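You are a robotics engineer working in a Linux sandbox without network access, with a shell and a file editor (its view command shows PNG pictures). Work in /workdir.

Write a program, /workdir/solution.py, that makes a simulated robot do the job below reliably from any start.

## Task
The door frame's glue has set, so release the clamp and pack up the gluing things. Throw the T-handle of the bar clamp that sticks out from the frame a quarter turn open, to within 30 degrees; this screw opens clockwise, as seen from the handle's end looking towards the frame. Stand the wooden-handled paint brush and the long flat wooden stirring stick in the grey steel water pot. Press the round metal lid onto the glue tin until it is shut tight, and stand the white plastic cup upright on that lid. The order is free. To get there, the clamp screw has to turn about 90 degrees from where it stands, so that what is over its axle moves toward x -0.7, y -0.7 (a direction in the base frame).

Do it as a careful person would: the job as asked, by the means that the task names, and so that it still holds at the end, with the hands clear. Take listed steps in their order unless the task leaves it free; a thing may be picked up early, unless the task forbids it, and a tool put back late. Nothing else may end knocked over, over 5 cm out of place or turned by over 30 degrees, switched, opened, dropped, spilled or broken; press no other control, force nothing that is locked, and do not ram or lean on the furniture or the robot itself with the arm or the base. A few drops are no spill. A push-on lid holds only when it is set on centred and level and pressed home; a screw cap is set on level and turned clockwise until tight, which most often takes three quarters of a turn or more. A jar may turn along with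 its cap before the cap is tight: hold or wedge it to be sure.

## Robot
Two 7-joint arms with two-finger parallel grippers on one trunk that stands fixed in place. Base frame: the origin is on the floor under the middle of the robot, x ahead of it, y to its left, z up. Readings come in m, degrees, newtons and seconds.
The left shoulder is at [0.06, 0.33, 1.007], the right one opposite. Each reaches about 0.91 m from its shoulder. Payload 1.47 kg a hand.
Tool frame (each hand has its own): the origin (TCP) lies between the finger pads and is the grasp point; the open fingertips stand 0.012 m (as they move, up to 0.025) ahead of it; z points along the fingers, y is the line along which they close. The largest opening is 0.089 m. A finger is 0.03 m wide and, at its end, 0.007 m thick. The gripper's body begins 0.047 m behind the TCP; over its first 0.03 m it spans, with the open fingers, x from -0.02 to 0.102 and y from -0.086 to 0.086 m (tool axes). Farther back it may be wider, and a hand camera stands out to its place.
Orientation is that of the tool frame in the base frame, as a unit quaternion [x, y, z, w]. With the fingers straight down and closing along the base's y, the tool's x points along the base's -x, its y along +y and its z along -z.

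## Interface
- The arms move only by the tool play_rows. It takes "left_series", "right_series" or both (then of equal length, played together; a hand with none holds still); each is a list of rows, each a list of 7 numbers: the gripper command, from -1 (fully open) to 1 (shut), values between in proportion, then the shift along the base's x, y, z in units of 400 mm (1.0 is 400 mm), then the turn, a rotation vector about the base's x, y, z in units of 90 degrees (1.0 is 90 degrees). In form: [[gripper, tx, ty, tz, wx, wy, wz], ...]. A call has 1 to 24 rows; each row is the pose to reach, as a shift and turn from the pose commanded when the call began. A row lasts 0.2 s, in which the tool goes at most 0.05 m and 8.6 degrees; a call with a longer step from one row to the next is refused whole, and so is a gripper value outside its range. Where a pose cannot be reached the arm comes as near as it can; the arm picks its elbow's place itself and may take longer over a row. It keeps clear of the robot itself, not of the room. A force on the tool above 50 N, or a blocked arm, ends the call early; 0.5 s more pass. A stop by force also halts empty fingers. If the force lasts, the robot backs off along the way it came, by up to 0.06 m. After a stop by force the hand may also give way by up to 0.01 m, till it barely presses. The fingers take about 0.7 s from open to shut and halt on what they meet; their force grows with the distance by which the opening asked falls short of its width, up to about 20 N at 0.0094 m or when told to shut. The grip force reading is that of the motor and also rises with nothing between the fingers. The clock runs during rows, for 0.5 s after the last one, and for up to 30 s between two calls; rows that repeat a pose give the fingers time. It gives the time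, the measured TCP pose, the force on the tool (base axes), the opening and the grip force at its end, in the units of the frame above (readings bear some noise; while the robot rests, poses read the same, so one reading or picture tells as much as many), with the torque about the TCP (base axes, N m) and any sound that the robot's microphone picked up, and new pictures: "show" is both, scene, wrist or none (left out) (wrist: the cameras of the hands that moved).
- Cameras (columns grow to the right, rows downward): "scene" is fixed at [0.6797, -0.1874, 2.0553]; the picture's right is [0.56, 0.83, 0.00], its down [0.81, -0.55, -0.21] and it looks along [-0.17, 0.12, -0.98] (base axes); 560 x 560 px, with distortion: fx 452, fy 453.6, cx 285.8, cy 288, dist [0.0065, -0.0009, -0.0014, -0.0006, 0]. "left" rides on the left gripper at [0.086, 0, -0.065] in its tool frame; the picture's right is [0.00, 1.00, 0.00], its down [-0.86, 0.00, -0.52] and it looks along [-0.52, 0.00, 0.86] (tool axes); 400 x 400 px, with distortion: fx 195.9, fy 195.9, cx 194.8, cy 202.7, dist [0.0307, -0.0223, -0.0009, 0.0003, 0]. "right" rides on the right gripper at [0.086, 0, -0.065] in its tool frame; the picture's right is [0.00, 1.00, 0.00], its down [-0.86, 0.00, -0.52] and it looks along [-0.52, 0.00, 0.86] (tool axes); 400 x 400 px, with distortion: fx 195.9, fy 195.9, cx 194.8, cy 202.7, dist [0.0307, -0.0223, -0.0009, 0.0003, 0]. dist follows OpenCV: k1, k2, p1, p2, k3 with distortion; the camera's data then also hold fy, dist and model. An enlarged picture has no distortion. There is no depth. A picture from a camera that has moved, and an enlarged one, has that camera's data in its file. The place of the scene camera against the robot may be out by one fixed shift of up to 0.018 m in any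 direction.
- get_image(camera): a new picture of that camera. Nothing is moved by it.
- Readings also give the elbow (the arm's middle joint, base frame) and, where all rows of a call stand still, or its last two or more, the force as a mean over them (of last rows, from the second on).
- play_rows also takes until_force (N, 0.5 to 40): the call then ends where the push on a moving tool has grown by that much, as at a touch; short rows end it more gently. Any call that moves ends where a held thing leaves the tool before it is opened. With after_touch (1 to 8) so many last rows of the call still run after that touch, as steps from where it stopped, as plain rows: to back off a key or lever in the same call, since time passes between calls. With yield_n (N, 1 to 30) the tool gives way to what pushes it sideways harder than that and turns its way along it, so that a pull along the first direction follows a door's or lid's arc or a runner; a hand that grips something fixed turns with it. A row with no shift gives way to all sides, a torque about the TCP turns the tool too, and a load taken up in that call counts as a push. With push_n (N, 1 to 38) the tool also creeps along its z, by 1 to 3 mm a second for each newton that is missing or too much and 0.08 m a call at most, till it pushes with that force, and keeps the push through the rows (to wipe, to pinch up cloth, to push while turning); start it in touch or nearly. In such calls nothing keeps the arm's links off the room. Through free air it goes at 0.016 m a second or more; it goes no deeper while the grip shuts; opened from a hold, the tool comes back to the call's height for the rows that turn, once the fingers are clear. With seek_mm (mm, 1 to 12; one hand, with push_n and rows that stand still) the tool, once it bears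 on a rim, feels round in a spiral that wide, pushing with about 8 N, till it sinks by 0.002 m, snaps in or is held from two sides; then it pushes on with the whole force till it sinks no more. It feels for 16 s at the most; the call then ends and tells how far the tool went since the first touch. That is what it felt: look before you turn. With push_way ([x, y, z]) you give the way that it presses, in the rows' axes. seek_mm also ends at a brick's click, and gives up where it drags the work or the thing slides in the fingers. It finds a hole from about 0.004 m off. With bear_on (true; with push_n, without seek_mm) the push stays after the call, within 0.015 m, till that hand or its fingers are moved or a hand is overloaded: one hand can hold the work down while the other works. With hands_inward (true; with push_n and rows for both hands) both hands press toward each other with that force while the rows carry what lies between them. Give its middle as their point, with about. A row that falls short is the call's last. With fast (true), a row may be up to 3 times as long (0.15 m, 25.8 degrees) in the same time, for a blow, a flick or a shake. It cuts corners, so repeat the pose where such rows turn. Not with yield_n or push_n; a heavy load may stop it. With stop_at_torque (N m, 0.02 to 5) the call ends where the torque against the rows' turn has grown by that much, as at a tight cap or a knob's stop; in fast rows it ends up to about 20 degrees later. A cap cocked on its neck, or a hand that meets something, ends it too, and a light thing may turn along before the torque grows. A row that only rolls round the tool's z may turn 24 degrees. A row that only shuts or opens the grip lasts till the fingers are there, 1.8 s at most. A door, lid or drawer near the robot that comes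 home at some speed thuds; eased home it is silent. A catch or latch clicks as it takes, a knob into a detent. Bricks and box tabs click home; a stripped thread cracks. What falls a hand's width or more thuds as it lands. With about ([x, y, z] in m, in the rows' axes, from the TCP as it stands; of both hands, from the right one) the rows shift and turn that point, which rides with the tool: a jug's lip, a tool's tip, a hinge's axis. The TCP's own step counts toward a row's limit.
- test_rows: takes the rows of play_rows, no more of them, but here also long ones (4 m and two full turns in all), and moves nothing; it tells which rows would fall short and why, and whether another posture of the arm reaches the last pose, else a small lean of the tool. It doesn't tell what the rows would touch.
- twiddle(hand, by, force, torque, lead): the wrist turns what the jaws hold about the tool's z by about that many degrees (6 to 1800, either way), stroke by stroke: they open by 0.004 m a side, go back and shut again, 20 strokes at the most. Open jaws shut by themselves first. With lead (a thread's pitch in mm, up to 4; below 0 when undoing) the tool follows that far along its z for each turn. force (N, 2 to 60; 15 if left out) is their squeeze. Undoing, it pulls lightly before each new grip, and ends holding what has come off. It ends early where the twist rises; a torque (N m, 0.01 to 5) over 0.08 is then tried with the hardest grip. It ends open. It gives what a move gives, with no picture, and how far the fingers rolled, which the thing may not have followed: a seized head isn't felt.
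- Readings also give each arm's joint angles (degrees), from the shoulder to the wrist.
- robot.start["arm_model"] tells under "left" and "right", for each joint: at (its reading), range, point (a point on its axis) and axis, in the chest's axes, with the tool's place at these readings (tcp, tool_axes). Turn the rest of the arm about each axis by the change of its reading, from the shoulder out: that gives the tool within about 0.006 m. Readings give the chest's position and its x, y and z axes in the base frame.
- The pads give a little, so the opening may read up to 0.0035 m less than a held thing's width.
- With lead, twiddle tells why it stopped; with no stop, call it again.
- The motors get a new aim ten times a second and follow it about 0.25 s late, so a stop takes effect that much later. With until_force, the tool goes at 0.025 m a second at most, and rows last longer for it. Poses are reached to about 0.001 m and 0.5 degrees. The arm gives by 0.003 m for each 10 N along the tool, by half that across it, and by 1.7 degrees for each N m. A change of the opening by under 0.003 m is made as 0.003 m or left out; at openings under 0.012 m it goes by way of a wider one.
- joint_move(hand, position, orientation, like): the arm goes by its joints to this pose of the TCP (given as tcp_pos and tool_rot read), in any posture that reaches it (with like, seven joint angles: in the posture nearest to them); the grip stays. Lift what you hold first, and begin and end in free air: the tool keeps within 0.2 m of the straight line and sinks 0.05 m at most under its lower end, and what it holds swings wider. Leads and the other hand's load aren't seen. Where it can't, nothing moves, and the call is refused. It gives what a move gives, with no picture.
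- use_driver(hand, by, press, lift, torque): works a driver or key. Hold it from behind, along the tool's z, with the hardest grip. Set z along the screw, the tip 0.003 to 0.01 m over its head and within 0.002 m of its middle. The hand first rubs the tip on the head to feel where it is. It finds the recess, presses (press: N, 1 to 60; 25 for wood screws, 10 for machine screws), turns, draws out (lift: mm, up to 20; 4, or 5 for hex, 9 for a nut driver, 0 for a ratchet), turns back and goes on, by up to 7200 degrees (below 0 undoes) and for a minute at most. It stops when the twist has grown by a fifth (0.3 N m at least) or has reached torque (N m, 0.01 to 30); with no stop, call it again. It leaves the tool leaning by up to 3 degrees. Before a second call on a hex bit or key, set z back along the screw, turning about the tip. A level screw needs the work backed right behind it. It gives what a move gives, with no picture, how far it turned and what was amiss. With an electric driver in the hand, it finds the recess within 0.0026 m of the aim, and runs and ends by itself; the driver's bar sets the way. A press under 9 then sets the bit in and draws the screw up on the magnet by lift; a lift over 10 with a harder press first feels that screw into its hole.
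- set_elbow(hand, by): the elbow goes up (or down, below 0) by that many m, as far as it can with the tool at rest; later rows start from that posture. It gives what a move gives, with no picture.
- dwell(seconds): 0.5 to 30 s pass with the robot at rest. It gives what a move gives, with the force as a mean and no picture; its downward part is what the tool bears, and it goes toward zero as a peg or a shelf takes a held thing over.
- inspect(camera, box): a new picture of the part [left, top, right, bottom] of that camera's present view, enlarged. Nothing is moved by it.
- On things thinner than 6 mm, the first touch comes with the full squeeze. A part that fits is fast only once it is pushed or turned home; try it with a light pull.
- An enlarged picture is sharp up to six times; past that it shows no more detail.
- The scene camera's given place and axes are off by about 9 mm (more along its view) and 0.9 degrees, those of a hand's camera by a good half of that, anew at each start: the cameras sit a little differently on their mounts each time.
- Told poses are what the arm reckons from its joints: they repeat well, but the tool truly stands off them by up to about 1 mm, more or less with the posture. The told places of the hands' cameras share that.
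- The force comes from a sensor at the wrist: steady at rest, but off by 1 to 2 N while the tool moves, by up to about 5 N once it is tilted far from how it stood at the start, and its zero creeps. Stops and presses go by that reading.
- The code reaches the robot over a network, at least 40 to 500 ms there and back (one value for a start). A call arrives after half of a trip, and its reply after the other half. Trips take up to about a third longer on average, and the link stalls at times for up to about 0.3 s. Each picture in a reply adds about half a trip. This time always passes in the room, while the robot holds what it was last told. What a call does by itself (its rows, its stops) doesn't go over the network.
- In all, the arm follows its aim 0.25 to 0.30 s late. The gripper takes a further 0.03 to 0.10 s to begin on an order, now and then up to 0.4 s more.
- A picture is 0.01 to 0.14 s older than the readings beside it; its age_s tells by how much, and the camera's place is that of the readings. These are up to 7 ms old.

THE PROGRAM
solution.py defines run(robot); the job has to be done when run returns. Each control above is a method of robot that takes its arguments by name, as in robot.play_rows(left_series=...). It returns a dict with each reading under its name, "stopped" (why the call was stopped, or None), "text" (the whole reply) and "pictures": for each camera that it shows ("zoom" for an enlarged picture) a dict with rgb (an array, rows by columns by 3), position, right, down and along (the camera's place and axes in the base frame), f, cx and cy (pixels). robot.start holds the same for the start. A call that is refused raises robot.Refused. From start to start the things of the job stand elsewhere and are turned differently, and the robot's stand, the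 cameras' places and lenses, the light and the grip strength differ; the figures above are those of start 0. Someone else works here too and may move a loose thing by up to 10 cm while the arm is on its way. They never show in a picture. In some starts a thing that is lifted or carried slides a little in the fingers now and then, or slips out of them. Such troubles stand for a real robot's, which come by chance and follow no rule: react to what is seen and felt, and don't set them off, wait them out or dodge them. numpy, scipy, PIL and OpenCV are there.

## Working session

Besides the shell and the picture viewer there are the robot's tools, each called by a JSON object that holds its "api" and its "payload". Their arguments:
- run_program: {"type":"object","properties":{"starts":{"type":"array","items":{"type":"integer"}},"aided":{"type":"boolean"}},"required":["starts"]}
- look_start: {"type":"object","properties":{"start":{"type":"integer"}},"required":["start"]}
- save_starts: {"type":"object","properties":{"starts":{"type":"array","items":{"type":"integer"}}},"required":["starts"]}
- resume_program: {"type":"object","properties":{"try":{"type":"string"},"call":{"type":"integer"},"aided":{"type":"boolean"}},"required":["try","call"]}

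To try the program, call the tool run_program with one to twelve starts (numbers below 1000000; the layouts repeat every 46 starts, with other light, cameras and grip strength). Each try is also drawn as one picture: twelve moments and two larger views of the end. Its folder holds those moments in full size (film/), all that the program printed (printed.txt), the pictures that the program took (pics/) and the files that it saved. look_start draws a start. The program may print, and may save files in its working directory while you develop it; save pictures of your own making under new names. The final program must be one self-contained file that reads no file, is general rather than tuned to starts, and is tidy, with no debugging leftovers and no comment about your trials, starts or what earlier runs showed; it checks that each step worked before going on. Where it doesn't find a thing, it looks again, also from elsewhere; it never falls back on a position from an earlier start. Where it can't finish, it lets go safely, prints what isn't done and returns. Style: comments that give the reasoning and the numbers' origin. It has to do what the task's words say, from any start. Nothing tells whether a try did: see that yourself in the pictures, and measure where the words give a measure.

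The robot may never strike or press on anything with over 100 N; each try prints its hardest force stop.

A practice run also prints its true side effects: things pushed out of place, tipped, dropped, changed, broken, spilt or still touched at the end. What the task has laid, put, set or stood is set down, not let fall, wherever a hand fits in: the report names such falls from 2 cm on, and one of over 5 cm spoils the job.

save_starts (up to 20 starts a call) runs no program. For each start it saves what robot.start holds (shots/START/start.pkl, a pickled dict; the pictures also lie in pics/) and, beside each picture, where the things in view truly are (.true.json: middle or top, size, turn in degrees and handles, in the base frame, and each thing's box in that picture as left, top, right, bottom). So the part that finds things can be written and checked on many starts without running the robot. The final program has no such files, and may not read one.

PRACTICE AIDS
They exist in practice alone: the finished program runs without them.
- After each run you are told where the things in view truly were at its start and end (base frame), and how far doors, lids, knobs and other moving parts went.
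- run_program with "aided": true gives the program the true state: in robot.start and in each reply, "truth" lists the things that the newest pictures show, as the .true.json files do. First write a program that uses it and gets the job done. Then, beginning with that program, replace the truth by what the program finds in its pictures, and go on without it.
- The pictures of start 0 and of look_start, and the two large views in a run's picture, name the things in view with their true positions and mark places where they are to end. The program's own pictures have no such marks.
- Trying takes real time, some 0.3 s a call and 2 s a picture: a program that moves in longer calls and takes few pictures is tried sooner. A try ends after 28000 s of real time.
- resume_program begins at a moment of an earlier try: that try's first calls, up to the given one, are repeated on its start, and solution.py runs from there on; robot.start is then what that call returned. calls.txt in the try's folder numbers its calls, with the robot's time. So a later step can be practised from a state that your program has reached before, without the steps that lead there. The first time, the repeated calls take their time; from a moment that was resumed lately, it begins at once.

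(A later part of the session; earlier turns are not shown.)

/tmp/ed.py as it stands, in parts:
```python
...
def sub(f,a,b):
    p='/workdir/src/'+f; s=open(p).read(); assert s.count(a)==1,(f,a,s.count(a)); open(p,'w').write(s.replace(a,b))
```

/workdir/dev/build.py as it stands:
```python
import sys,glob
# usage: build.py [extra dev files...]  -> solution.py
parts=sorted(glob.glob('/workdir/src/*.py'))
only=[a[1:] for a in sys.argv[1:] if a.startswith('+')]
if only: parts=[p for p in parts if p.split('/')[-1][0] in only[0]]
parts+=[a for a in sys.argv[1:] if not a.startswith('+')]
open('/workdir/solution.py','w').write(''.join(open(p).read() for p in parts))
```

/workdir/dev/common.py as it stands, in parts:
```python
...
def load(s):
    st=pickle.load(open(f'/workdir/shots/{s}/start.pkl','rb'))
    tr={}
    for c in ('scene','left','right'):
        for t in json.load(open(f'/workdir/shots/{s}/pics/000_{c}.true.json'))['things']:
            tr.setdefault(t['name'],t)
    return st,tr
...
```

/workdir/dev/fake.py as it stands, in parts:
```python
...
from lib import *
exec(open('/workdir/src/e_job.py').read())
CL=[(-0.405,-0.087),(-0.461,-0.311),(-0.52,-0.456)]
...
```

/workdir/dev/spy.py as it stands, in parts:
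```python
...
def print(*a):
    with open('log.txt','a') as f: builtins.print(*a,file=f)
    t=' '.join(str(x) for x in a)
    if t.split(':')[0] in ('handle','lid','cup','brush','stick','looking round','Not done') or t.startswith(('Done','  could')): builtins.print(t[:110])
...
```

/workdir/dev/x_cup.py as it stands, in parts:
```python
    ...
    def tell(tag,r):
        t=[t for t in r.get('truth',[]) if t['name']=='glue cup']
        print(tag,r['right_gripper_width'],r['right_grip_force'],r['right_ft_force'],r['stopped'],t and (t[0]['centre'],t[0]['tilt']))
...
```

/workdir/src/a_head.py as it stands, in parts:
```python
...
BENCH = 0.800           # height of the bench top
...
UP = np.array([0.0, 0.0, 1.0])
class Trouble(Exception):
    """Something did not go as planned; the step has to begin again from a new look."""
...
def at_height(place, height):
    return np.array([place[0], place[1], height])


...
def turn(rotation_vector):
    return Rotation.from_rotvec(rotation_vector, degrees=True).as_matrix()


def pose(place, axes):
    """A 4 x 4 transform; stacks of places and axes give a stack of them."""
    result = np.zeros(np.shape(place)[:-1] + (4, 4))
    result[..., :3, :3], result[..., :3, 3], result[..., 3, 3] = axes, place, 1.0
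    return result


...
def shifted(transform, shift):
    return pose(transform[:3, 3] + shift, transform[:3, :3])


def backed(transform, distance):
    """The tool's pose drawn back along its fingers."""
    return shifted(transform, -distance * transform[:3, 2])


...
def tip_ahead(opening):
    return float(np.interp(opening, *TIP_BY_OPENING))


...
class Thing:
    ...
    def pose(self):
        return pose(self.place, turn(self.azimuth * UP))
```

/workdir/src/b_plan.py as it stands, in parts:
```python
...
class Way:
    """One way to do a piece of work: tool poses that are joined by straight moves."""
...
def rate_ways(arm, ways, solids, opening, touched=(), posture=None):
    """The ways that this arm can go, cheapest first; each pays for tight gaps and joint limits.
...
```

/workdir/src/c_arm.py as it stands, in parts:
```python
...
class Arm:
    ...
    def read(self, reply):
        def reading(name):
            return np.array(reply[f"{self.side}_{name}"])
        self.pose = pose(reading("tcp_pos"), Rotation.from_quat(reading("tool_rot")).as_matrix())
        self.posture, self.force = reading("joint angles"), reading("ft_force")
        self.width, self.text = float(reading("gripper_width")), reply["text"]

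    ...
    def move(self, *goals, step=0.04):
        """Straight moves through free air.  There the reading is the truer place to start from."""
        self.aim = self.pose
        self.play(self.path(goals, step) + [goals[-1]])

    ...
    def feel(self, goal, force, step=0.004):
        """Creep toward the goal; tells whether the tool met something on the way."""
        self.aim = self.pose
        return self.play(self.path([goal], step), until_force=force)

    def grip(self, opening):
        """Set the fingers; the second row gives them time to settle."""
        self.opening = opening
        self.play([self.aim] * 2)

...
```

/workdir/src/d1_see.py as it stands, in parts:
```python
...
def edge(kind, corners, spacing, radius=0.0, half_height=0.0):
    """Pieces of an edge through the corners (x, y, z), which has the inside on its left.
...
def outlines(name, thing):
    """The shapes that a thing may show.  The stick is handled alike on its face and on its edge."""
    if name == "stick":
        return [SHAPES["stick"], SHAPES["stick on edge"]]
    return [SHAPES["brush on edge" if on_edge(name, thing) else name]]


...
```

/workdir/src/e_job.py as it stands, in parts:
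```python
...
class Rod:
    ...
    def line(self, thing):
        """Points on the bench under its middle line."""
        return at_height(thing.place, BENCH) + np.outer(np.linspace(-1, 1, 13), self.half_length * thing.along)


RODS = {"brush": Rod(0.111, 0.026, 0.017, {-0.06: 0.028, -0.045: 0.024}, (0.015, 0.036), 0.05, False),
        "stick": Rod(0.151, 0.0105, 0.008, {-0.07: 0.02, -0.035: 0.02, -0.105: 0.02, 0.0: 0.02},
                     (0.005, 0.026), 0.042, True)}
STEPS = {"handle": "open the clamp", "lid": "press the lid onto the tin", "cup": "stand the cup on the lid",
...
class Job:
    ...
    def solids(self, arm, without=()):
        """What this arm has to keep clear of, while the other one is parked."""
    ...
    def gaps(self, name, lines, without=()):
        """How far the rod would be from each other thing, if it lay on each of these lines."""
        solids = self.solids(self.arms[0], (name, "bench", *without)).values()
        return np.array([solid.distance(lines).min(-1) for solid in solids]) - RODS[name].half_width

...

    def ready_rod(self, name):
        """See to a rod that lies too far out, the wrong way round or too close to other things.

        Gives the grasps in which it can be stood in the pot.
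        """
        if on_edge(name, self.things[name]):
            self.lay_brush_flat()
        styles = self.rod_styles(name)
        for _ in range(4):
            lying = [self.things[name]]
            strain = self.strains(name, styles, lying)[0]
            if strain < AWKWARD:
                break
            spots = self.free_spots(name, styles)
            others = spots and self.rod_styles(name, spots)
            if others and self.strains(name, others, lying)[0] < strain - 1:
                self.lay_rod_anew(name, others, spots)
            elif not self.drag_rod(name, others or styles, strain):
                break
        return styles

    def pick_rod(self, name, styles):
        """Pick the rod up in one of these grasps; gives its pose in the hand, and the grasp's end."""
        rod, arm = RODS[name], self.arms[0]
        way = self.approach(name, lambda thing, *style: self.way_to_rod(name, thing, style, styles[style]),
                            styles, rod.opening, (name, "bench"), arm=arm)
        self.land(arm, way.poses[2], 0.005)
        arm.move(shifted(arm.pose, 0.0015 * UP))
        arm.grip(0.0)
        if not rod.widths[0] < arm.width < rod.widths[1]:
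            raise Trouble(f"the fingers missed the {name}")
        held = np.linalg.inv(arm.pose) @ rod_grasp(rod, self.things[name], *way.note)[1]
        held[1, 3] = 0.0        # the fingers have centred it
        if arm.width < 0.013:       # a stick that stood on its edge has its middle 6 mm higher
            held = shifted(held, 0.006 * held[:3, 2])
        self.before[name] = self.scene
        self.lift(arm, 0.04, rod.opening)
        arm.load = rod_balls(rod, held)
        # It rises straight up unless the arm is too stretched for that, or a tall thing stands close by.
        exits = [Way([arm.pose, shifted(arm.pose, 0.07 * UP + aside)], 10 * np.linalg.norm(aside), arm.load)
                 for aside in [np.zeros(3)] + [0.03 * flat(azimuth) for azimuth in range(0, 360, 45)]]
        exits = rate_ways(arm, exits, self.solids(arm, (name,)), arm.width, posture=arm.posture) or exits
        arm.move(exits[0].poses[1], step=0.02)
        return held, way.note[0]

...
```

```bash
cd /workdir; cat runs/029_start333/log.txt | cut -c1-220
```

```text
    #4 scene cup err 3.6 0.7 0.0 az 0.0 s 0.79
    #7 scene pot err 1.1 0.1 0.0 az 0.0 s 0.87
    #8 scene stick err -2.6 -0.3 -13.0 az 0.1 s 1.00 WRONG
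survey ['brush', 'cup', 'handle', 'lid'] []
    begin side  right (1, -0.07, 0) 2.82 off 0
    #13 right stick err -12.6 -1.5 -13.0 az -0.1 s 0.97 WRONG
    #15 right stick err -12.5 -2.1 -13.0 az 179.8 s 0.98 WRONG
  #21(20) MOVED stirring stick [ 0.743 -0.474  0.81 ] -> [ 0.743 -0.475  0.846] rel [ 0.082 -0.001  0.016] -> [0.083 0.    0.02 ] tilt 90 yaw -33.0 w 0.0079
    held stick same prior [ 0.7327 -0.4681  0.9197] new [ 0.7327 -0.4681  0.9197] true [0.743, -0.475, 0.916] w 0.0079
  #27(26) MOVED stirring stick [ 0.719 -0.52   1.082] -> [ 0.435 -0.273  1.102] rel [ 0.083 -0.     0.02 ] -> [0.083 0.    0.024] tilt 70 yaw 59.0 w 0.0079
    begin side  right 105.0 1.69 off 10
    held stick same prior [ 0.4062 -0.3309  1.1016] new [ 0.4062 -0.3309  1.1016] true [0.408, -0.338, 1.089] w 0.0079
    held stick same prior [ 0.4191 -0.3852  1.0603] new [ 0.4191 -0.3852  1.0603] true [0.421, -0.391, 1.047] w 0.0079
    #43 scene pot not seen
    held stick same prior [ 0.4047 -0.3323  1.101 ] new [ 0.4047 -0.3323  1.101 ] true [0.407, -0.339, 1.088] w 0.0079
    begin side  right 105.0 1.13 off 13
    held stick same prior [ 0.4045 -0.3311  1.1004] new [ 0.4045 -0.3311  1.1004] true [0.407, -0.337, 1.088] w 0.0079
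  #57(56) MOVED paint brush [ 0.436 -0.415  0.908] -> [ 0.438 -0.418  0.908] rel [0.243 0.009 0.038] -> [0.224 0.012 0.043] tilt 114 yaw 124.0 w 0.0079
    held stick same prior [ 0.4213 -0.3947  1.062 ] new [ 0.4213 -0.3947  1.062 ] true [0.423, -0.399, 1.049] w 0.0079
    #63 scene pot not seen
  #64(63) MOVED paint brush [ 0.438 -0.417  0.908] -> [ 0.435 -0.413  0.908] rel [0.224 0.012 0.042] -> [0.264 0.007 0.092] tilt 111 yaw 123.0 w 0.0079
  #64(63) MOVED brush water pot [ 0.424 -0.397  0.849] -> [ 0.423 -0.395  0.847] rel [0.283 0.005 0.018] -> [0.325 0.    0.071] tilt 0 yaw 72.0 w 0.0079
    held stick same prior [ 0.4078 -0.34    1.1015] new [ 0.4078 -0.34    1.1015] true [0.409, -0.345, 1.089] w 0.0079
    begin side  right 105.0 1.14 off 5
    held stick same prior [ 0.4049 -0.3311  1.1011] new [ 0.4049 -0.3311  1.1011] true [0.407, -0.336, 1.088] w 0.0079
    held stick same prior [ 0.4152 -0.374   1.0201] new [ 0.4152 -0.374   1.0201] true [0.416, -0.378, 1.007] w 0.0079
    #84 scene pot not seen
    held stick same prior [ 0.4029 -0.3226  1.1011] new [ 0.4029 -0.3226  1.1011] true [0.404, -0.327, 1.088] w 0.0079
    begin side  right 105.0 1.11 off 4
    held stick same prior [ 0.4053 -0.3308  1.1006] new [ 0.4053 -0.3308  1.1006] true [0.407, -0.335, 1.088] w 0.0079
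  #93(92) MOVED paint brush [ 0.435 -0.414  0.908] -> [ 0.437 -0.417  0.908] rel [0.263 0.008 0.104] -> [0.243 0.011 0.032] tilt 113 yaw 123.0 w 0.0079
    held stick same prior [ 0.423  -0.4041  1.0623] new [ 0.423  -0.4041  1.0623] true [0.424, -0.406, 1.05] w 0.0079
    #100 scene pot not seen
  #101(100) MOVED paint brush [ 0.438 -0.418  0.908] -> [ 0.436 -0.415  0.908] rel [0.224 0.012 0.034] -> [0.264 0.008 0.086] tilt 111 yaw 125.0 w 0.0079
  #101(100) MOVED brush water pot [ 0.424 -0.399  0.849] -> [ 0.423 -0.397  0.847] rel [0.283 0.004 0.011] -> [0.325 0.    0.065] tilt 0 yaw 73.0 w 0.0079
    held stick same prior [ 0.4101 -0.3485  1.1012] new [ 0.4101 -0.3485  1.1012] true [0.411, -0.35, 1.089] w 0.0079
    begin side  right 105.0 1.12 off 6
    held stick same prior [ 0.4053 -0.331   1.1014] new [ 0.4053 -0.331   1.1014] true [0.406, -0.333, 1.089] w 0.0079
    held stick same prior [ 0.4173 -0.3832  1.0203] new [ 0.4173 -0.3832  1.0203] true [0.418, -0.385, 1.007] w 0.0079
    #116 scene pot not seen
stick: the stick does not go down into the pot
  #122(121) MOVED stirring stick [ 0.505 -0.11   0.961] -> [0.675 0.046 1.069] rel [ 0.083 -0.001  0.018] -> [0.082 0.    0.023] tilt 89 yaw 30.0 w 0.0079
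  #129(128) MOVED stirring stick [ 0.742 -0.475  0.815] -> [ 0.742 -0.474  0.81 ] rel [0.082 0.    0.021] -> [ 0.081 -0.     0.027] tilt 90 yaw -33.0 w 0.0419
    #135 scene cup err 3.6 0.7 0.0 az 0.0 s 0.79
    #138 scene pot err 0.9 0.3 0.0 az 0.0 s 0.86
    stands stick True(na) True
    #139 scene stick err 1.8 -0.2 -13.0 az -0.1 s 0.99 WRONG
survey ['brush', 'cup', 'handle', 'lid'] []
    begin side  right (1, -0.07, 0) 2.76 off 0
    #143 right stick err -12.2 -1.4 -13.0 az 179.7 s 0.95 WRONG
    #145 right stick err -12.2 -2.0 -13.0 az 179.7 s 0.93 WRONG
    held stick same prior [ 0.7312 -0.4689  0.9211] new [ 0.7312 -0.4689  0.9211] true [0.742, -0.476, 0.92] w 0.0079
    begin side  right 105.0 1.74 off 9
    held stick same prior [ 0.4064 -0.3337  1.101 ] new [ 0.4064 -0.3337  1.101 ] true [0.407, -0.333, 1.088] w 0.0079
    held stick same prior [ 0.416  -0.3831  0.9683] new [ 0.416  -0.3831  0.9683] true [0.416, -0.382, 0.955] w 0.0079
  #174(173) MOVED stirring stick [ 0.42  -0.395  0.956] -> [ 0.42  -0.401  0.953] rel [0.084 0.001 0.014] -> [ 0.086 -0.001  0.021] tilt 89 yaw 106.0 w 0.0449
    #182 scene cup err 3.6 0.7 0.0 az 0.0 s 0.79
    #185 scene pot not seen
    stands stick True
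survey ['brush', 'cup', 'handle', 'lid', 'stick'] []
```

View /workdir/runs/029_start333/film.png

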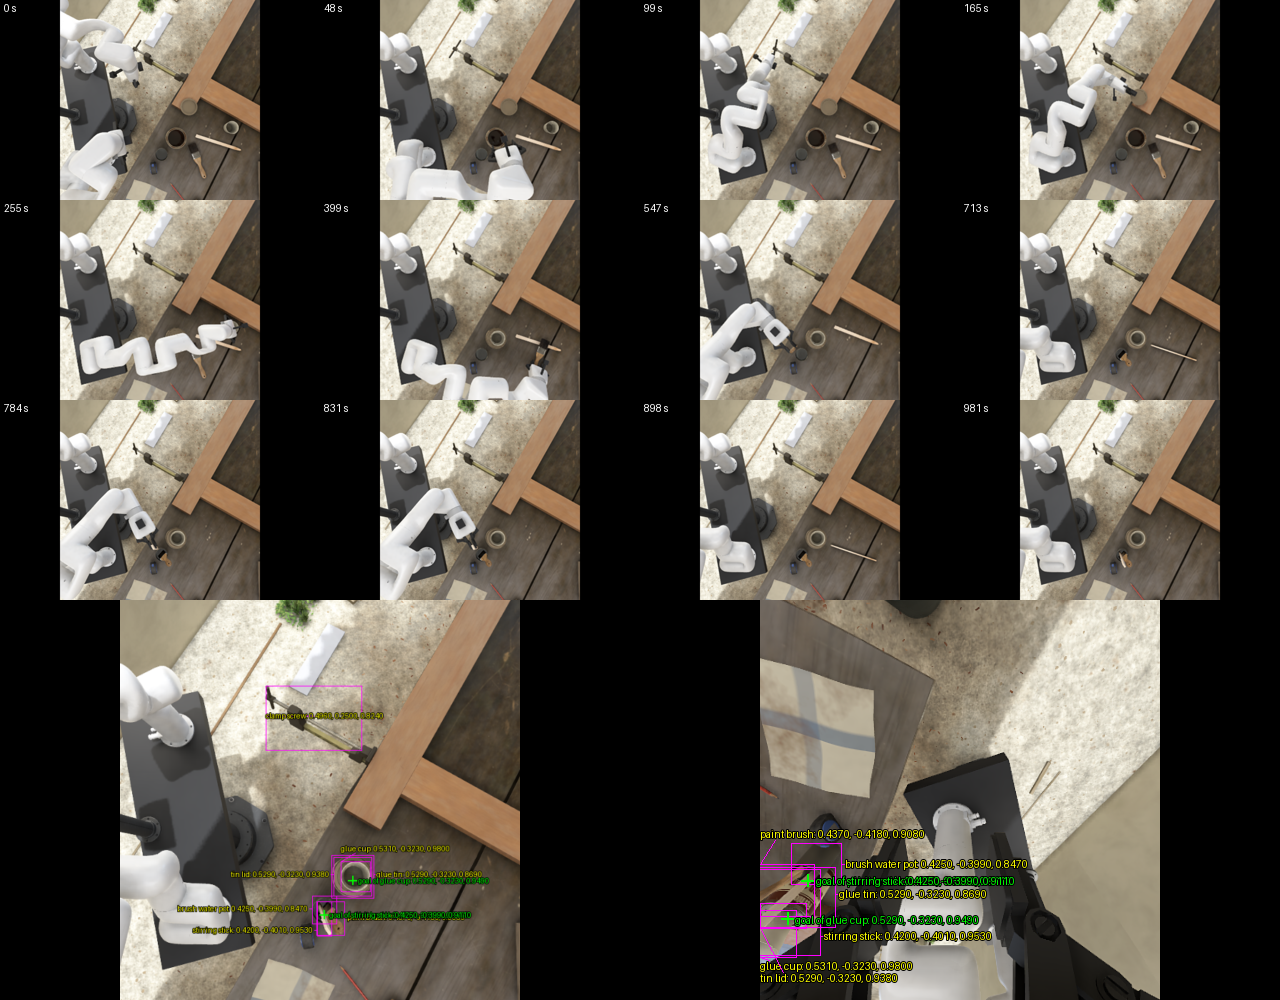

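```bash
cd /workdir; cat > /tmp/e1.py <<'EOF'
exec(open('/tmp/ed.py').read())
sub('e_job.py','''        if not rod.widths[0] < arm.width < rod.widths[1]:
            raise Trouble(f"the fingers missed the {name}")
''','''        if name == "stick" and abs(arm.width - rod.thickness) < 0.003:
            self.lay_stick_flat(arm)
            raise Trouble("the stick stood on its edge, and has been tipped over")
        if not rod.widths[0] < arm.width < rod.widths[1]:
            raise Trouble(f"the fingers missed the {name}")
''')
sub('e_job.py','''        if arm.width < 0.013:       # a stick that stood on its edge has its middle 6 mm higher
            held = shifted(held, 0.006 * held[:3, 2])
''','')
sub('e_job.py','''                     (0.005, 0.026), 0.042, True)}''','''                     (0.011, 0.026), 0.042, True)}''')
sub('e_job.py','''    def ready_rod(self, name):
''','''    def lay_stick_flat(self, arm):
        """Nudge a stick that stands on its edge between the fingers over, toward the side that has more room.

        Opened to 30 mm, a finger meets it after 11 mm; pushed 12 mm over the bench it tips after 5 more.
        """
        stick = self.things["stick"]
        side = max((stick.across, -stick.across),
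                   key=lambda each: self.gaps("stick", RODS["stick"].line(stick) + 0.015 * each).min())
        arm.grip(0.03)
        arm.move(shifted(arm.pose, 0.0105 * UP))
        arm.feel(shifted(arm.pose, 0.021 * side), 3.0)
        arm.move(shifted(arm.pose, 0.03 * UP))

    def ready_rod(self, name):
''')
sub('d1_see.py','''    """The shapes that a thing may show.  The stick is handled alike on its face and on its edge."""''','''    """The shapes that a thing may show.  Whether the stick is on its edge is left for the fingers to tell."""''')
EOF
python3 /tmp/e1.py; python3 dev/build.py dev/spy.py /tmp/resume.py
```

```text
(no output)
```

{"api": "resume_program", "payload": {"try": "028_start333", "call": 430, "aided": true}}

```text
start 333: the program ran to its end; ended at 1043 s after 216 calls; force stops 0; side effects: glue brush was dropped, not set down; picture: runs/030_start333/film.png
truly, at the start (base frame, m): clamp screw middle [0.495, 0.251, 0.824], turned to -0.0 degrees (shut -5400.0, open 1980.0); paint brush middle [0.634, -0.493, 0.808], turned 96.0 degrees; brush water pot middle [0.423, -0.395, 0.847], turned 71.0 degrees; glue tin middle [0.529, -0.323, 0.869], turned -142.0 degrees; stirring stick middle [0.791, -0.422, 0.804], turned -32.0 degrees; glue cup middle [0.884, -0.348, 0.838], turned 57.0 degrees; tin lid middle [0.665, -0.156, 0.847], turned 45.0 degrees; clamp jaw middle [0.678, 0.066, 0.784], slid to -0.0 (shut -0.06, open 0.022); tape measure middle [0.354, -0.467, 0.833], turned 85.0 degrees
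truly, at the end (base frame, m): clamp screw middle [0.496, 0.25, 0.824], turned to 88.8 degrees (shut -5400.0, open 1980.0); paint brush middle [0.435, -0.413, 0.908], turned 124.0 degrees; brush water pot middle [0.423, -0.395, 0.847], turned 72.0 degrees; glue tin middle [0.529, -0.323, 0.869], turned -142.0 degrees; stirring stick middle [0.719, -0.531, 0.81], turned -9.0 degrees; glue cup middle [0.531, -0.323, 0.98], turned 56.0 degrees; tin lid middle [0.529, -0.323, 0.938], turned 47.0 degrees
truly, parts that move: clamp screw turns from -5400 (shut) to 1980 (open) degrees: -0 at the start, -0 to 88.8 on the way, 88.8 at the end; clamp jaw slides from -60 (shut) to 22 (open) mm: -0 at the start, -0 to -0 on the way, -0 at the end
stick: the stick stood on its edge, and has been tipped over
stick: the stick stood on its edge, and has been tipped over
stick: the stick stood on its edge, and has been tipped over
stick: the stick stood on its edge, and has been tipped over
stick: the stick stood on its edge, and has been tipped over
stick: the stick stood on its edge, and has been tipped over
stick: the stick stood on its edge, and has been tipped over
stick: the stick stood on its edge, and has been tipped over
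Not done: stand the stick in the pot.
```

```bash
cd /workdir; head -30 runs/030_start333/log.txt | cut -c1-200; python3 - <<'EOF'
import pickle,glob
for f in sorted(glob.glob('/workdir/runs/030_start333/L*picture_survey.pkl')):
    t=pickle.load(open(f,'rb'))['all']['stirring stick']; print(f[-32:],t['centre'],t['tilt'],t['yaw'])
EOF
```

```text
    #4 scene cup err 3.6 0.7 0.0 az 0.0 s 0.80
    #7 scene pot not seen
    #8 scene stick err -0.7 -0.3 -13.0 az 0.1 s 1.00 WRONG
survey ['brush', 'cup', 'handle', 'lid'] []
    begin side  right (1, -0.07, 0) 2.78 off 0
    #13 right stick err -12.7 -1.5 -13.0 az 179.9 s 0.97 WRONG
    #15 right stick err -12.7 -2.1 -13.0 az -0.0 s 0.97 WRONG
  #23(22) MOVED stirring stick [ 0.743 -0.474  0.81 ] -> [ 0.739 -0.48   0.81 ] rel [ 0.082 -0.     0.027] -> [ 0.082 -0.014  0.027] tilt 99 yaw -30.0 w 0.03
stick: the stick stood on its edge, and has been tipped over
    #30 scene cup err 3.6 0.7 0.0 az 0.0 s 0.80
    #33 scene pot err 1.1 0.1 0.0 az 0.0 s 0.87
    #34 scene stick err 0.2 0.4 -13.0 az 179.4 s 1.00 WRONG
survey ['brush', 'cup', 'handle', 'lid'] []
    begin side  right (-1, -0.07, 0) 2.73 off 0
    #39 right stick err -11.8 -0.4 -13.0 az -0.8 s 0.97 WRONG
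    #41 right stick err -11.8 -1.1 -13.0 az 179.2 s 0.97 WRONG
  #49(48) MOVED stirring stick [ 0.739 -0.481  0.81 ] -> [ 0.735 -0.487  0.81 ] rel [ 0.083 -0.     0.027] -> [ 0.082 -0.015  0.027] tilt 90 yaw -26.0 w 0.03
stick: the stick stood on its edge, and has been tipped over
    #56 scene cup err 3.6 0.7 0.0 az 0.0 s 0.80
    #59 scene pot err 1.1 0.1 0.0 az 0.0 s 0.87
    #60 scene stick err 2.1 0.3 -13.0 az 179.8 s 0.99 WRONG
survey ['brush', 'cup', 'handle', 'lid'] []
    begin side  right (-1, -0.07, 0) 2.67 off 0
    #65 right stick err -11.8 -0.7 -13.0 az 179.4 s 0.95 WRONG
    #67 right stick err -11.8 -1.2 -13.0 az -0.4 s 0.97 WRONG
  #75(74) MOVED stirring stick [ 0.735 -0.488  0.81 ] -> [ 0.731 -0.494  0.81 ] rel [ 0.083 -0.     0.027] -> [ 0.082 -0.015  0.026] tilt 90 yaw -23.0 w 0.03
stick: the stick stood on its edge, and has been tipped over
    #82 scene cup err 3.6 0.7 0.0 az 0.0 s 0.80
    #85 scene pot err 1.1 0.1 0.0 az 0.0 s 0.87
    #86 scene stick err 3.8 -0.3 -13.0 az 179.5 s 0.96 WRONG
33/L003_scene_picture_survey.pkl [0.744, -0.473, 0.81] 90 -33.0
33/L029_scene_picture_survey.pkl [0.739, -0.48, 0.81] 90 -29.0
33/L055_scene_picture_survey.pkl [0.735, -0.487, 0.81] 90 -26.0
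33/L081_scene_picture_survey.pkl [0.731, -0.494, 0.81] 90 -23.0
33/L107_scene_picture_survey.pkl [0.728, -0.501, 0.81] 90 -21.0
33/L133_scene_picture_survey.pkl [0.726, -0.509, 0.81] 90 -18.0
33/L159_scene_picture_survey.pkl [0.723, -0.516, 0.81] 90 -15.0
33/L185_scene_picture_survey.pkl [0.721, -0.524, 0.81] 90 -12.0
33/L211_scene_picture_survey.pkl [0.719, -0.531, 0.81] 90 -9.0
```

```bash
cd /workdir; cat > /tmp/e1.py <<'EOF'
exec(open('/tmp/ed.py').read())
s=open('/workdir/src/e_job.py').read()
a=s.index('    def lay_stick_flat(self, arm):'); b=s.index('    def ready_rod(self, name):')
s=s[:a]+'''    def lay_stick_flat(self, arm):
        """Roll the hand that has gripped the stick on its edge, and let go; tells whether there was a way.

        From 21 degrees on the stick sinks onto its face.  A mere nudge would slide it along upright.
        """
        stick, ways = self.things["stick"], []
        pivot = at_height(backed(arm.pose, -tip_ahead(arm.width))[:3, 3], BENCH)
        for angle in (40, -40, 30, -30):
            # Opened to 20 mm, the lower finger's back is 17 mm from the middle and has to clear the bench.
            rise, axes = 0.017 * abs(np.sin(np.radians(angle))) * UP, turn(angle * stick.along)
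            rolled = pose(pivot + rise - axes @ pivot, axes) @ arm.pose
            ways.append(Way([arm.pose, shifted(arm.pose, rise), rolled, backed(rolled, 0.04)], 40 / abs(angle)))
        for way in rate_ways(arm, ways, self.solids(arm, ("stick",)), 0.02, ("bench",), arm.posture)[:1]:
            arm.move(*way.poses[1:3], step=0.01)
            arm.grip(0.02)
            arm.move(way.poses[3], step=0.005)
            return True
        return False

'''+s[b:]
open('/workdir/src/e_job.py','w').write(s)
sub('e_job.py','''        if name == "stick" and abs(arm.width - rod.thickness) < 0.003:
            self.lay_stick_flat(arm)
            raise Trouble("the stick stood on its edge, and has been tipped over")
        if not rod.widths[0] < arm.width < rod.widths[1]:
            raise Trouble(f"the fingers missed the {name}")
''','''        if not rod.widths[0] < arm.width < rod.widths[1]:
            raise Trouble(f"the fingers missed the {name}")
''')
sub('e_job.py','''        held[1, 3] = 0.0        # the fingers have centred it
''','''        held[1, 3] = 0.0        # the fingers have centred it
        if arm.width < 0.013:       # the stick stands on its edge; held so, it barely fits in beside the brush
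            if self.lay_stick_flat(arm):
                raise Trouble("the stick stood on its edge and had to be turned over")
            held = shifted(held, 0.006 * held[:3, 2])       # its middle is 6 mm higher
''')
sub('e_job.py','''                     (0.011, 0.026), 0.042, True)}''','''                     (0.005, 0.026), 0.042, True)}''')
EOF
python3 /tmp/e1.py; python3 dev/build.py dev/spy.py /tmp/resume.py
```

```text
(no output)
```

{"api": "resume_program", "payload": {"try": "028_start333", "call": 430, "aided": true}}

```text
start 333: the program ran to its end; ended at 906 s after 123 calls; force stops 0; side effects: glue brush was dropped, not set down; picture: runs/031_start333/film.png
truly, at the start (base frame, m): clamp screw middle [0.495, 0.251, 0.824], turned to -0.0 degrees (shut -5400.0, open 1980.0); paint brush middle [0.634, -0.493, 0.808], turned 96.0 degrees; brush water pot middle [0.423, -0.395, 0.847], turned 71.0 degrees; glue tin middle [0.529, -0.323, 0.869], turned -142.0 degrees; stirring stick middle [0.791, -0.422, 0.804], turned -32.0 degrees; glue cup middle [0.884, -0.348, 0.838], turned 57.0 degrees; tin lid middle [0.665, -0.156, 0.847], turned 45.0 degrees; clamp jaw middle [0.678, 0.066, 0.784], slid to -0.0 (shut -0.06, open 0.022); tape measure middle [0.354, -0.467, 0.833], turned 85.0 degrees
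truly, at the end (base frame, m): clamp screw middle [0.496, 0.25, 0.824], turned to 88.8 degrees (shut -5400.0, open 1980.0); paint brush middle [0.435, -0.413, 0.908], turned 123.0 degrees; brush water pot middle [0.423, -0.395, 0.847], turned 72.0 degrees; glue tin middle [0.529, -0.323, 0.869], turned -142.0 degrees; stirring stick middle [0.398, -0.429, 0.941], turned 70.0 degrees; glue cup middle [0.531, -0.323, 0.98], turned 56.0 degrees; tin lid middle [0.529, -0.323, 0.938], turned 47.0 degrees
truly, parts that move: clamp screw turns from -5400 (shut) to 1980 (open) degrees: -0 at the start, -0 to 88.8 on the way, 88.8 at the end; clamp jaw slides from -60 (shut) to 22 (open) mm: -0 at the start, -0 to 1 on the way, 1 at the end
stick: the stick stood on its edge and had to be turned over
stick: the fingers missed the stick
stick: right arm: stopped in row 6 (right hand): the held thing left the tool; the commanded pose is now the m
```

```bash
cd /workdir; cat runs/031_start333/log.txt | cut -c1-200; python3 - <<'EOF'
import pickle,glob
for f in sorted(glob.glob('/workdir/runs/031_start333/L*picture_survey.pkl')):
    t=pickle.load(open(f,'rb'))['all']['stirring stick']; print(f[-32:],t['centre'],t['tilt'],t['yaw'])
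EOF
```

```text
    #4 scene cup err 3.6 0.7 0.0 az 0.0 s 0.80
    #7 scene pot not seen
    #8 scene stick err -0.7 -0.3 -13.0 az 0.1 s 1.00 WRONG
survey ['brush', 'cup', 'handle', 'lid'] []
    begin side  right (1, -0.07, 0) 2.78 off 0
    #13 right stick err -12.7 -1.4 -13.0 az 179.9 s 0.95 WRONG
    #15 right stick err -12.7 -2.1 -13.0 az 179.9 s 0.94 WRONG
  #22(21) MOVED stirring stick [ 0.739 -0.48   0.818] -> [ 0.739 -0.479  0.809] rel [0.083 0.    0.016] -> [0.082 0.005 0.023] tilt 142 yaw -34.0 w 0.0201
  #23(22) MOVED stirring stick [ 0.739 -0.479  0.809] -> [ 0.736 -0.483  0.804] rel [0.082 0.005 0.023] -> [0.082 0.012 0.065] tilt 180 yaw -34.0 w 0.0201
stick: the stick stood on its edge and had to be turned over
    #28 scene cup err 3.6 0.7 0.0 az 0.0 s 0.80
    #31 scene pot err 1.1 0.1 0.0 az 0.0 s 0.87
    #32 scene stick err 1.9 0.2 0.0 az 0.2 s 0.96
survey ['brush', 'cup', 'handle', 'lid'] []
    begin side  right (1, -0.07, 0) 2.73 off 0
    #37 right stick err 2.2 -1.3 0.0 az -0.2 s 0.92
    #39 right stick err 2.8 -1.7 0.0 az -0.1 s 0.98
  #41(40) MOVED stirring stick [ 0.736 -0.483  0.804] -> [ 0.813 -0.441  0.804] rel [ 0.067 -0.001  0.061] -> [ 0.108 -0.08   0.03 ] tilt 180 yaw -49.0 w 0.0419
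stick: the fingers missed the stick
    #50 scene cup err 3.6 0.7 0.0 az 0.0 s 0.80
    #53 scene pot err 1.1 0.1 0.0 az 0.0 s 0.86
    #54 scene stick err 0.9 -0.1 0.0 az 0.1 s 0.93
survey ['brush', 'cup', 'handle', 'lid'] []
    begin side  right (1, -0.035, 15) 3.53 off 1
    #59 right stick err 2.8 -0.7 0.0 az -0.0 s 0.99
    #61 right stick err 2.8 -1.4 0.0 az -0.0 s 0.99
  #67 play_rows ['stopped in row 6 (right hand): the held thing left the tool; the commanded pose is now the measured one']
stick: right arm: stopped in row 6 (right hand): the held thing left the tool; the commanded pose is now the measured one
    #74 scene cup err 3.6 0.7 0.0 az 0.0 s 0.80
    #77 scene pot err 1.1 0.1 0.0 az 0.0 s 0.87
    stands stick True(na) False
    #78 scene stick err 0.6 0.7 0.0 az 0.3 s 0.95
survey ['brush', 'cup', 'handle', 'lid'] []
    begin side  right (1, -0.035, 15) 3.47 off 1
    #82 right stick err 2.5 0.1 0.0 az 0.1 s 0.99
    #84 right stick err 2.4 -0.6 0.0 az 0.2 s 0.99
    held stick same prior [ 0.7904 -0.4218  0.9141] new [ 0.7904 -0.4218  0.9141] true [0.789, -0.42, 0.914] w 0.0201
    begin side  right 105.0 1.25 off 4
    held stick changed prior [ 0.4046 -0.3313  1.1012] new [ 0.406  -0.3338  1.1012] true [0.406, -0.333, 1.105] w 0.0201
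    held stick same prior [ 0.4152 -0.3797  0.9506] new [ 0.4152 -0.3797  0.9506] true [0.414, -0.378, 0.955] w 0.0201
  #113(112) MOVED stirring stick [ 0.419 -0.393  0.957] -> [ 0.398 -0.429  0.941] rel [0.025 0.001 0.033] -> [ 0.028 -0.029  0.067] tilt 106 yaw 70.0 w 0.0449
    #120 scene cup err 3.6 0.7 0.0 az 0.0 s 0.80
    #123 scene pot not seen
    stands stick True
survey ['brush', 'cup', 'handle', 'lid', 'stick'] []
33/L003_scene_picture_survey.pkl [0.744, -0.473, 0.81] 90 -33.0
33/L027_scene_picture_survey.pkl [0.736, -0.483, 0.804] 180 -34.0
33/L049_scene_picture_survey.pkl [0.813, -0.441, 0.804] 180 -49.0
33/L073_scene_picture_survey.pkl [0.811, -0.441, 0.804] 180 -49.0
33/L119_scene_picture_survey.pkl [0.398, -0.429, 0.941] 106 70.0
```

```bash
cd /workdir; rm -rf src_v7; cp -r src src_v7; python3 dev/build.py; cat dev/all.sh; awk 'length>120' solution.py; python3 -m pyflakes solution.py 2>&1 | head; timeout 560 bash dev/all.sh 2>&1 | cut -c1-140 | tail -50
```

```text
export OMP_NUM_THREADS=1 OPENBLAS_NUM_THREADS=1
(python3 dev/fake.py $(seq 0 2 45) > /tmp/f0.txt &  python3 dev/fake.py $(seq 1 2 45) > /tmp/f1.txt; wait); sort -n /tmp/f0.txt /tmp/f1.txt | sed 's/0\.0\([,)]\)/0\1/g; s/r://g; s/,)/)/g' > /tmp/fall.txt
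python3.13: No module named pyflakes
```

```bash
cd /workdir; wc -l /tmp/fall.txt; cut -c1-12 /tmp/fall.txt | tr '\n' '|'; echo; grep -v " ok" /tmp/fall.txt | cut -c1-200; grep -n "print(" solution.py; grep -n -i "trial\|start [0-9]\|try [0-9]\|truth\|open(\|pickle\|dbg" solution.py
```

```text
46 /tmp/fall.txt
0 ok 7s 2190|1 ok 7s 2248|2 ok 6s 1807|3 ok 7s 1812|4 ok 11s 232|5 ok 11s 219|6 ok 12s 204|7 ok 17s 249|8 ok 8s 2298|9 ok 10s 223|10 ok 7s 181|11 ok 7s 221|12 ok 9s 234|13 ok 7s 189|14 ok 6s 214|15 ok 7s 200|16 ok 10s 21|17 ok 6s 207|18 ok 7s 190|19 ok 7s 203|20 ok 9s 252|21 ok 7s 198|22 ok 8s 240|23 ok 7s 214|24 ok 11s 24|25 ok 7s 197|26 ok 7s 212|27 ok 7s 218|28 ok 11s 21|29 ok 6s 197|30 ok 7s 215|31 ok 12s 22|32 ok 12s 23|33 ok 7s 220|34 ok 10s 23|35 ok 7s 209|36 ok 12s 22|37 ok 7s 219|38 ok 6s 193|39 ok 7s 213|40 ok 9s 235|41 ok 7s 199|42 ok 6s 215|43 ok 7s 191|44 ok 6s 200|45 ok 6s 206|
1833:                print(f"  could not put it back: {trouble}")
1855:            print(f"{name}: {trouble}")
1860:            print(f"{name}: while drawing back: {trouble}")
1891:            print(f"Not done: {step}.")
1893:            print(f"Done, but not seen to hold at the end: {step}.")
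```

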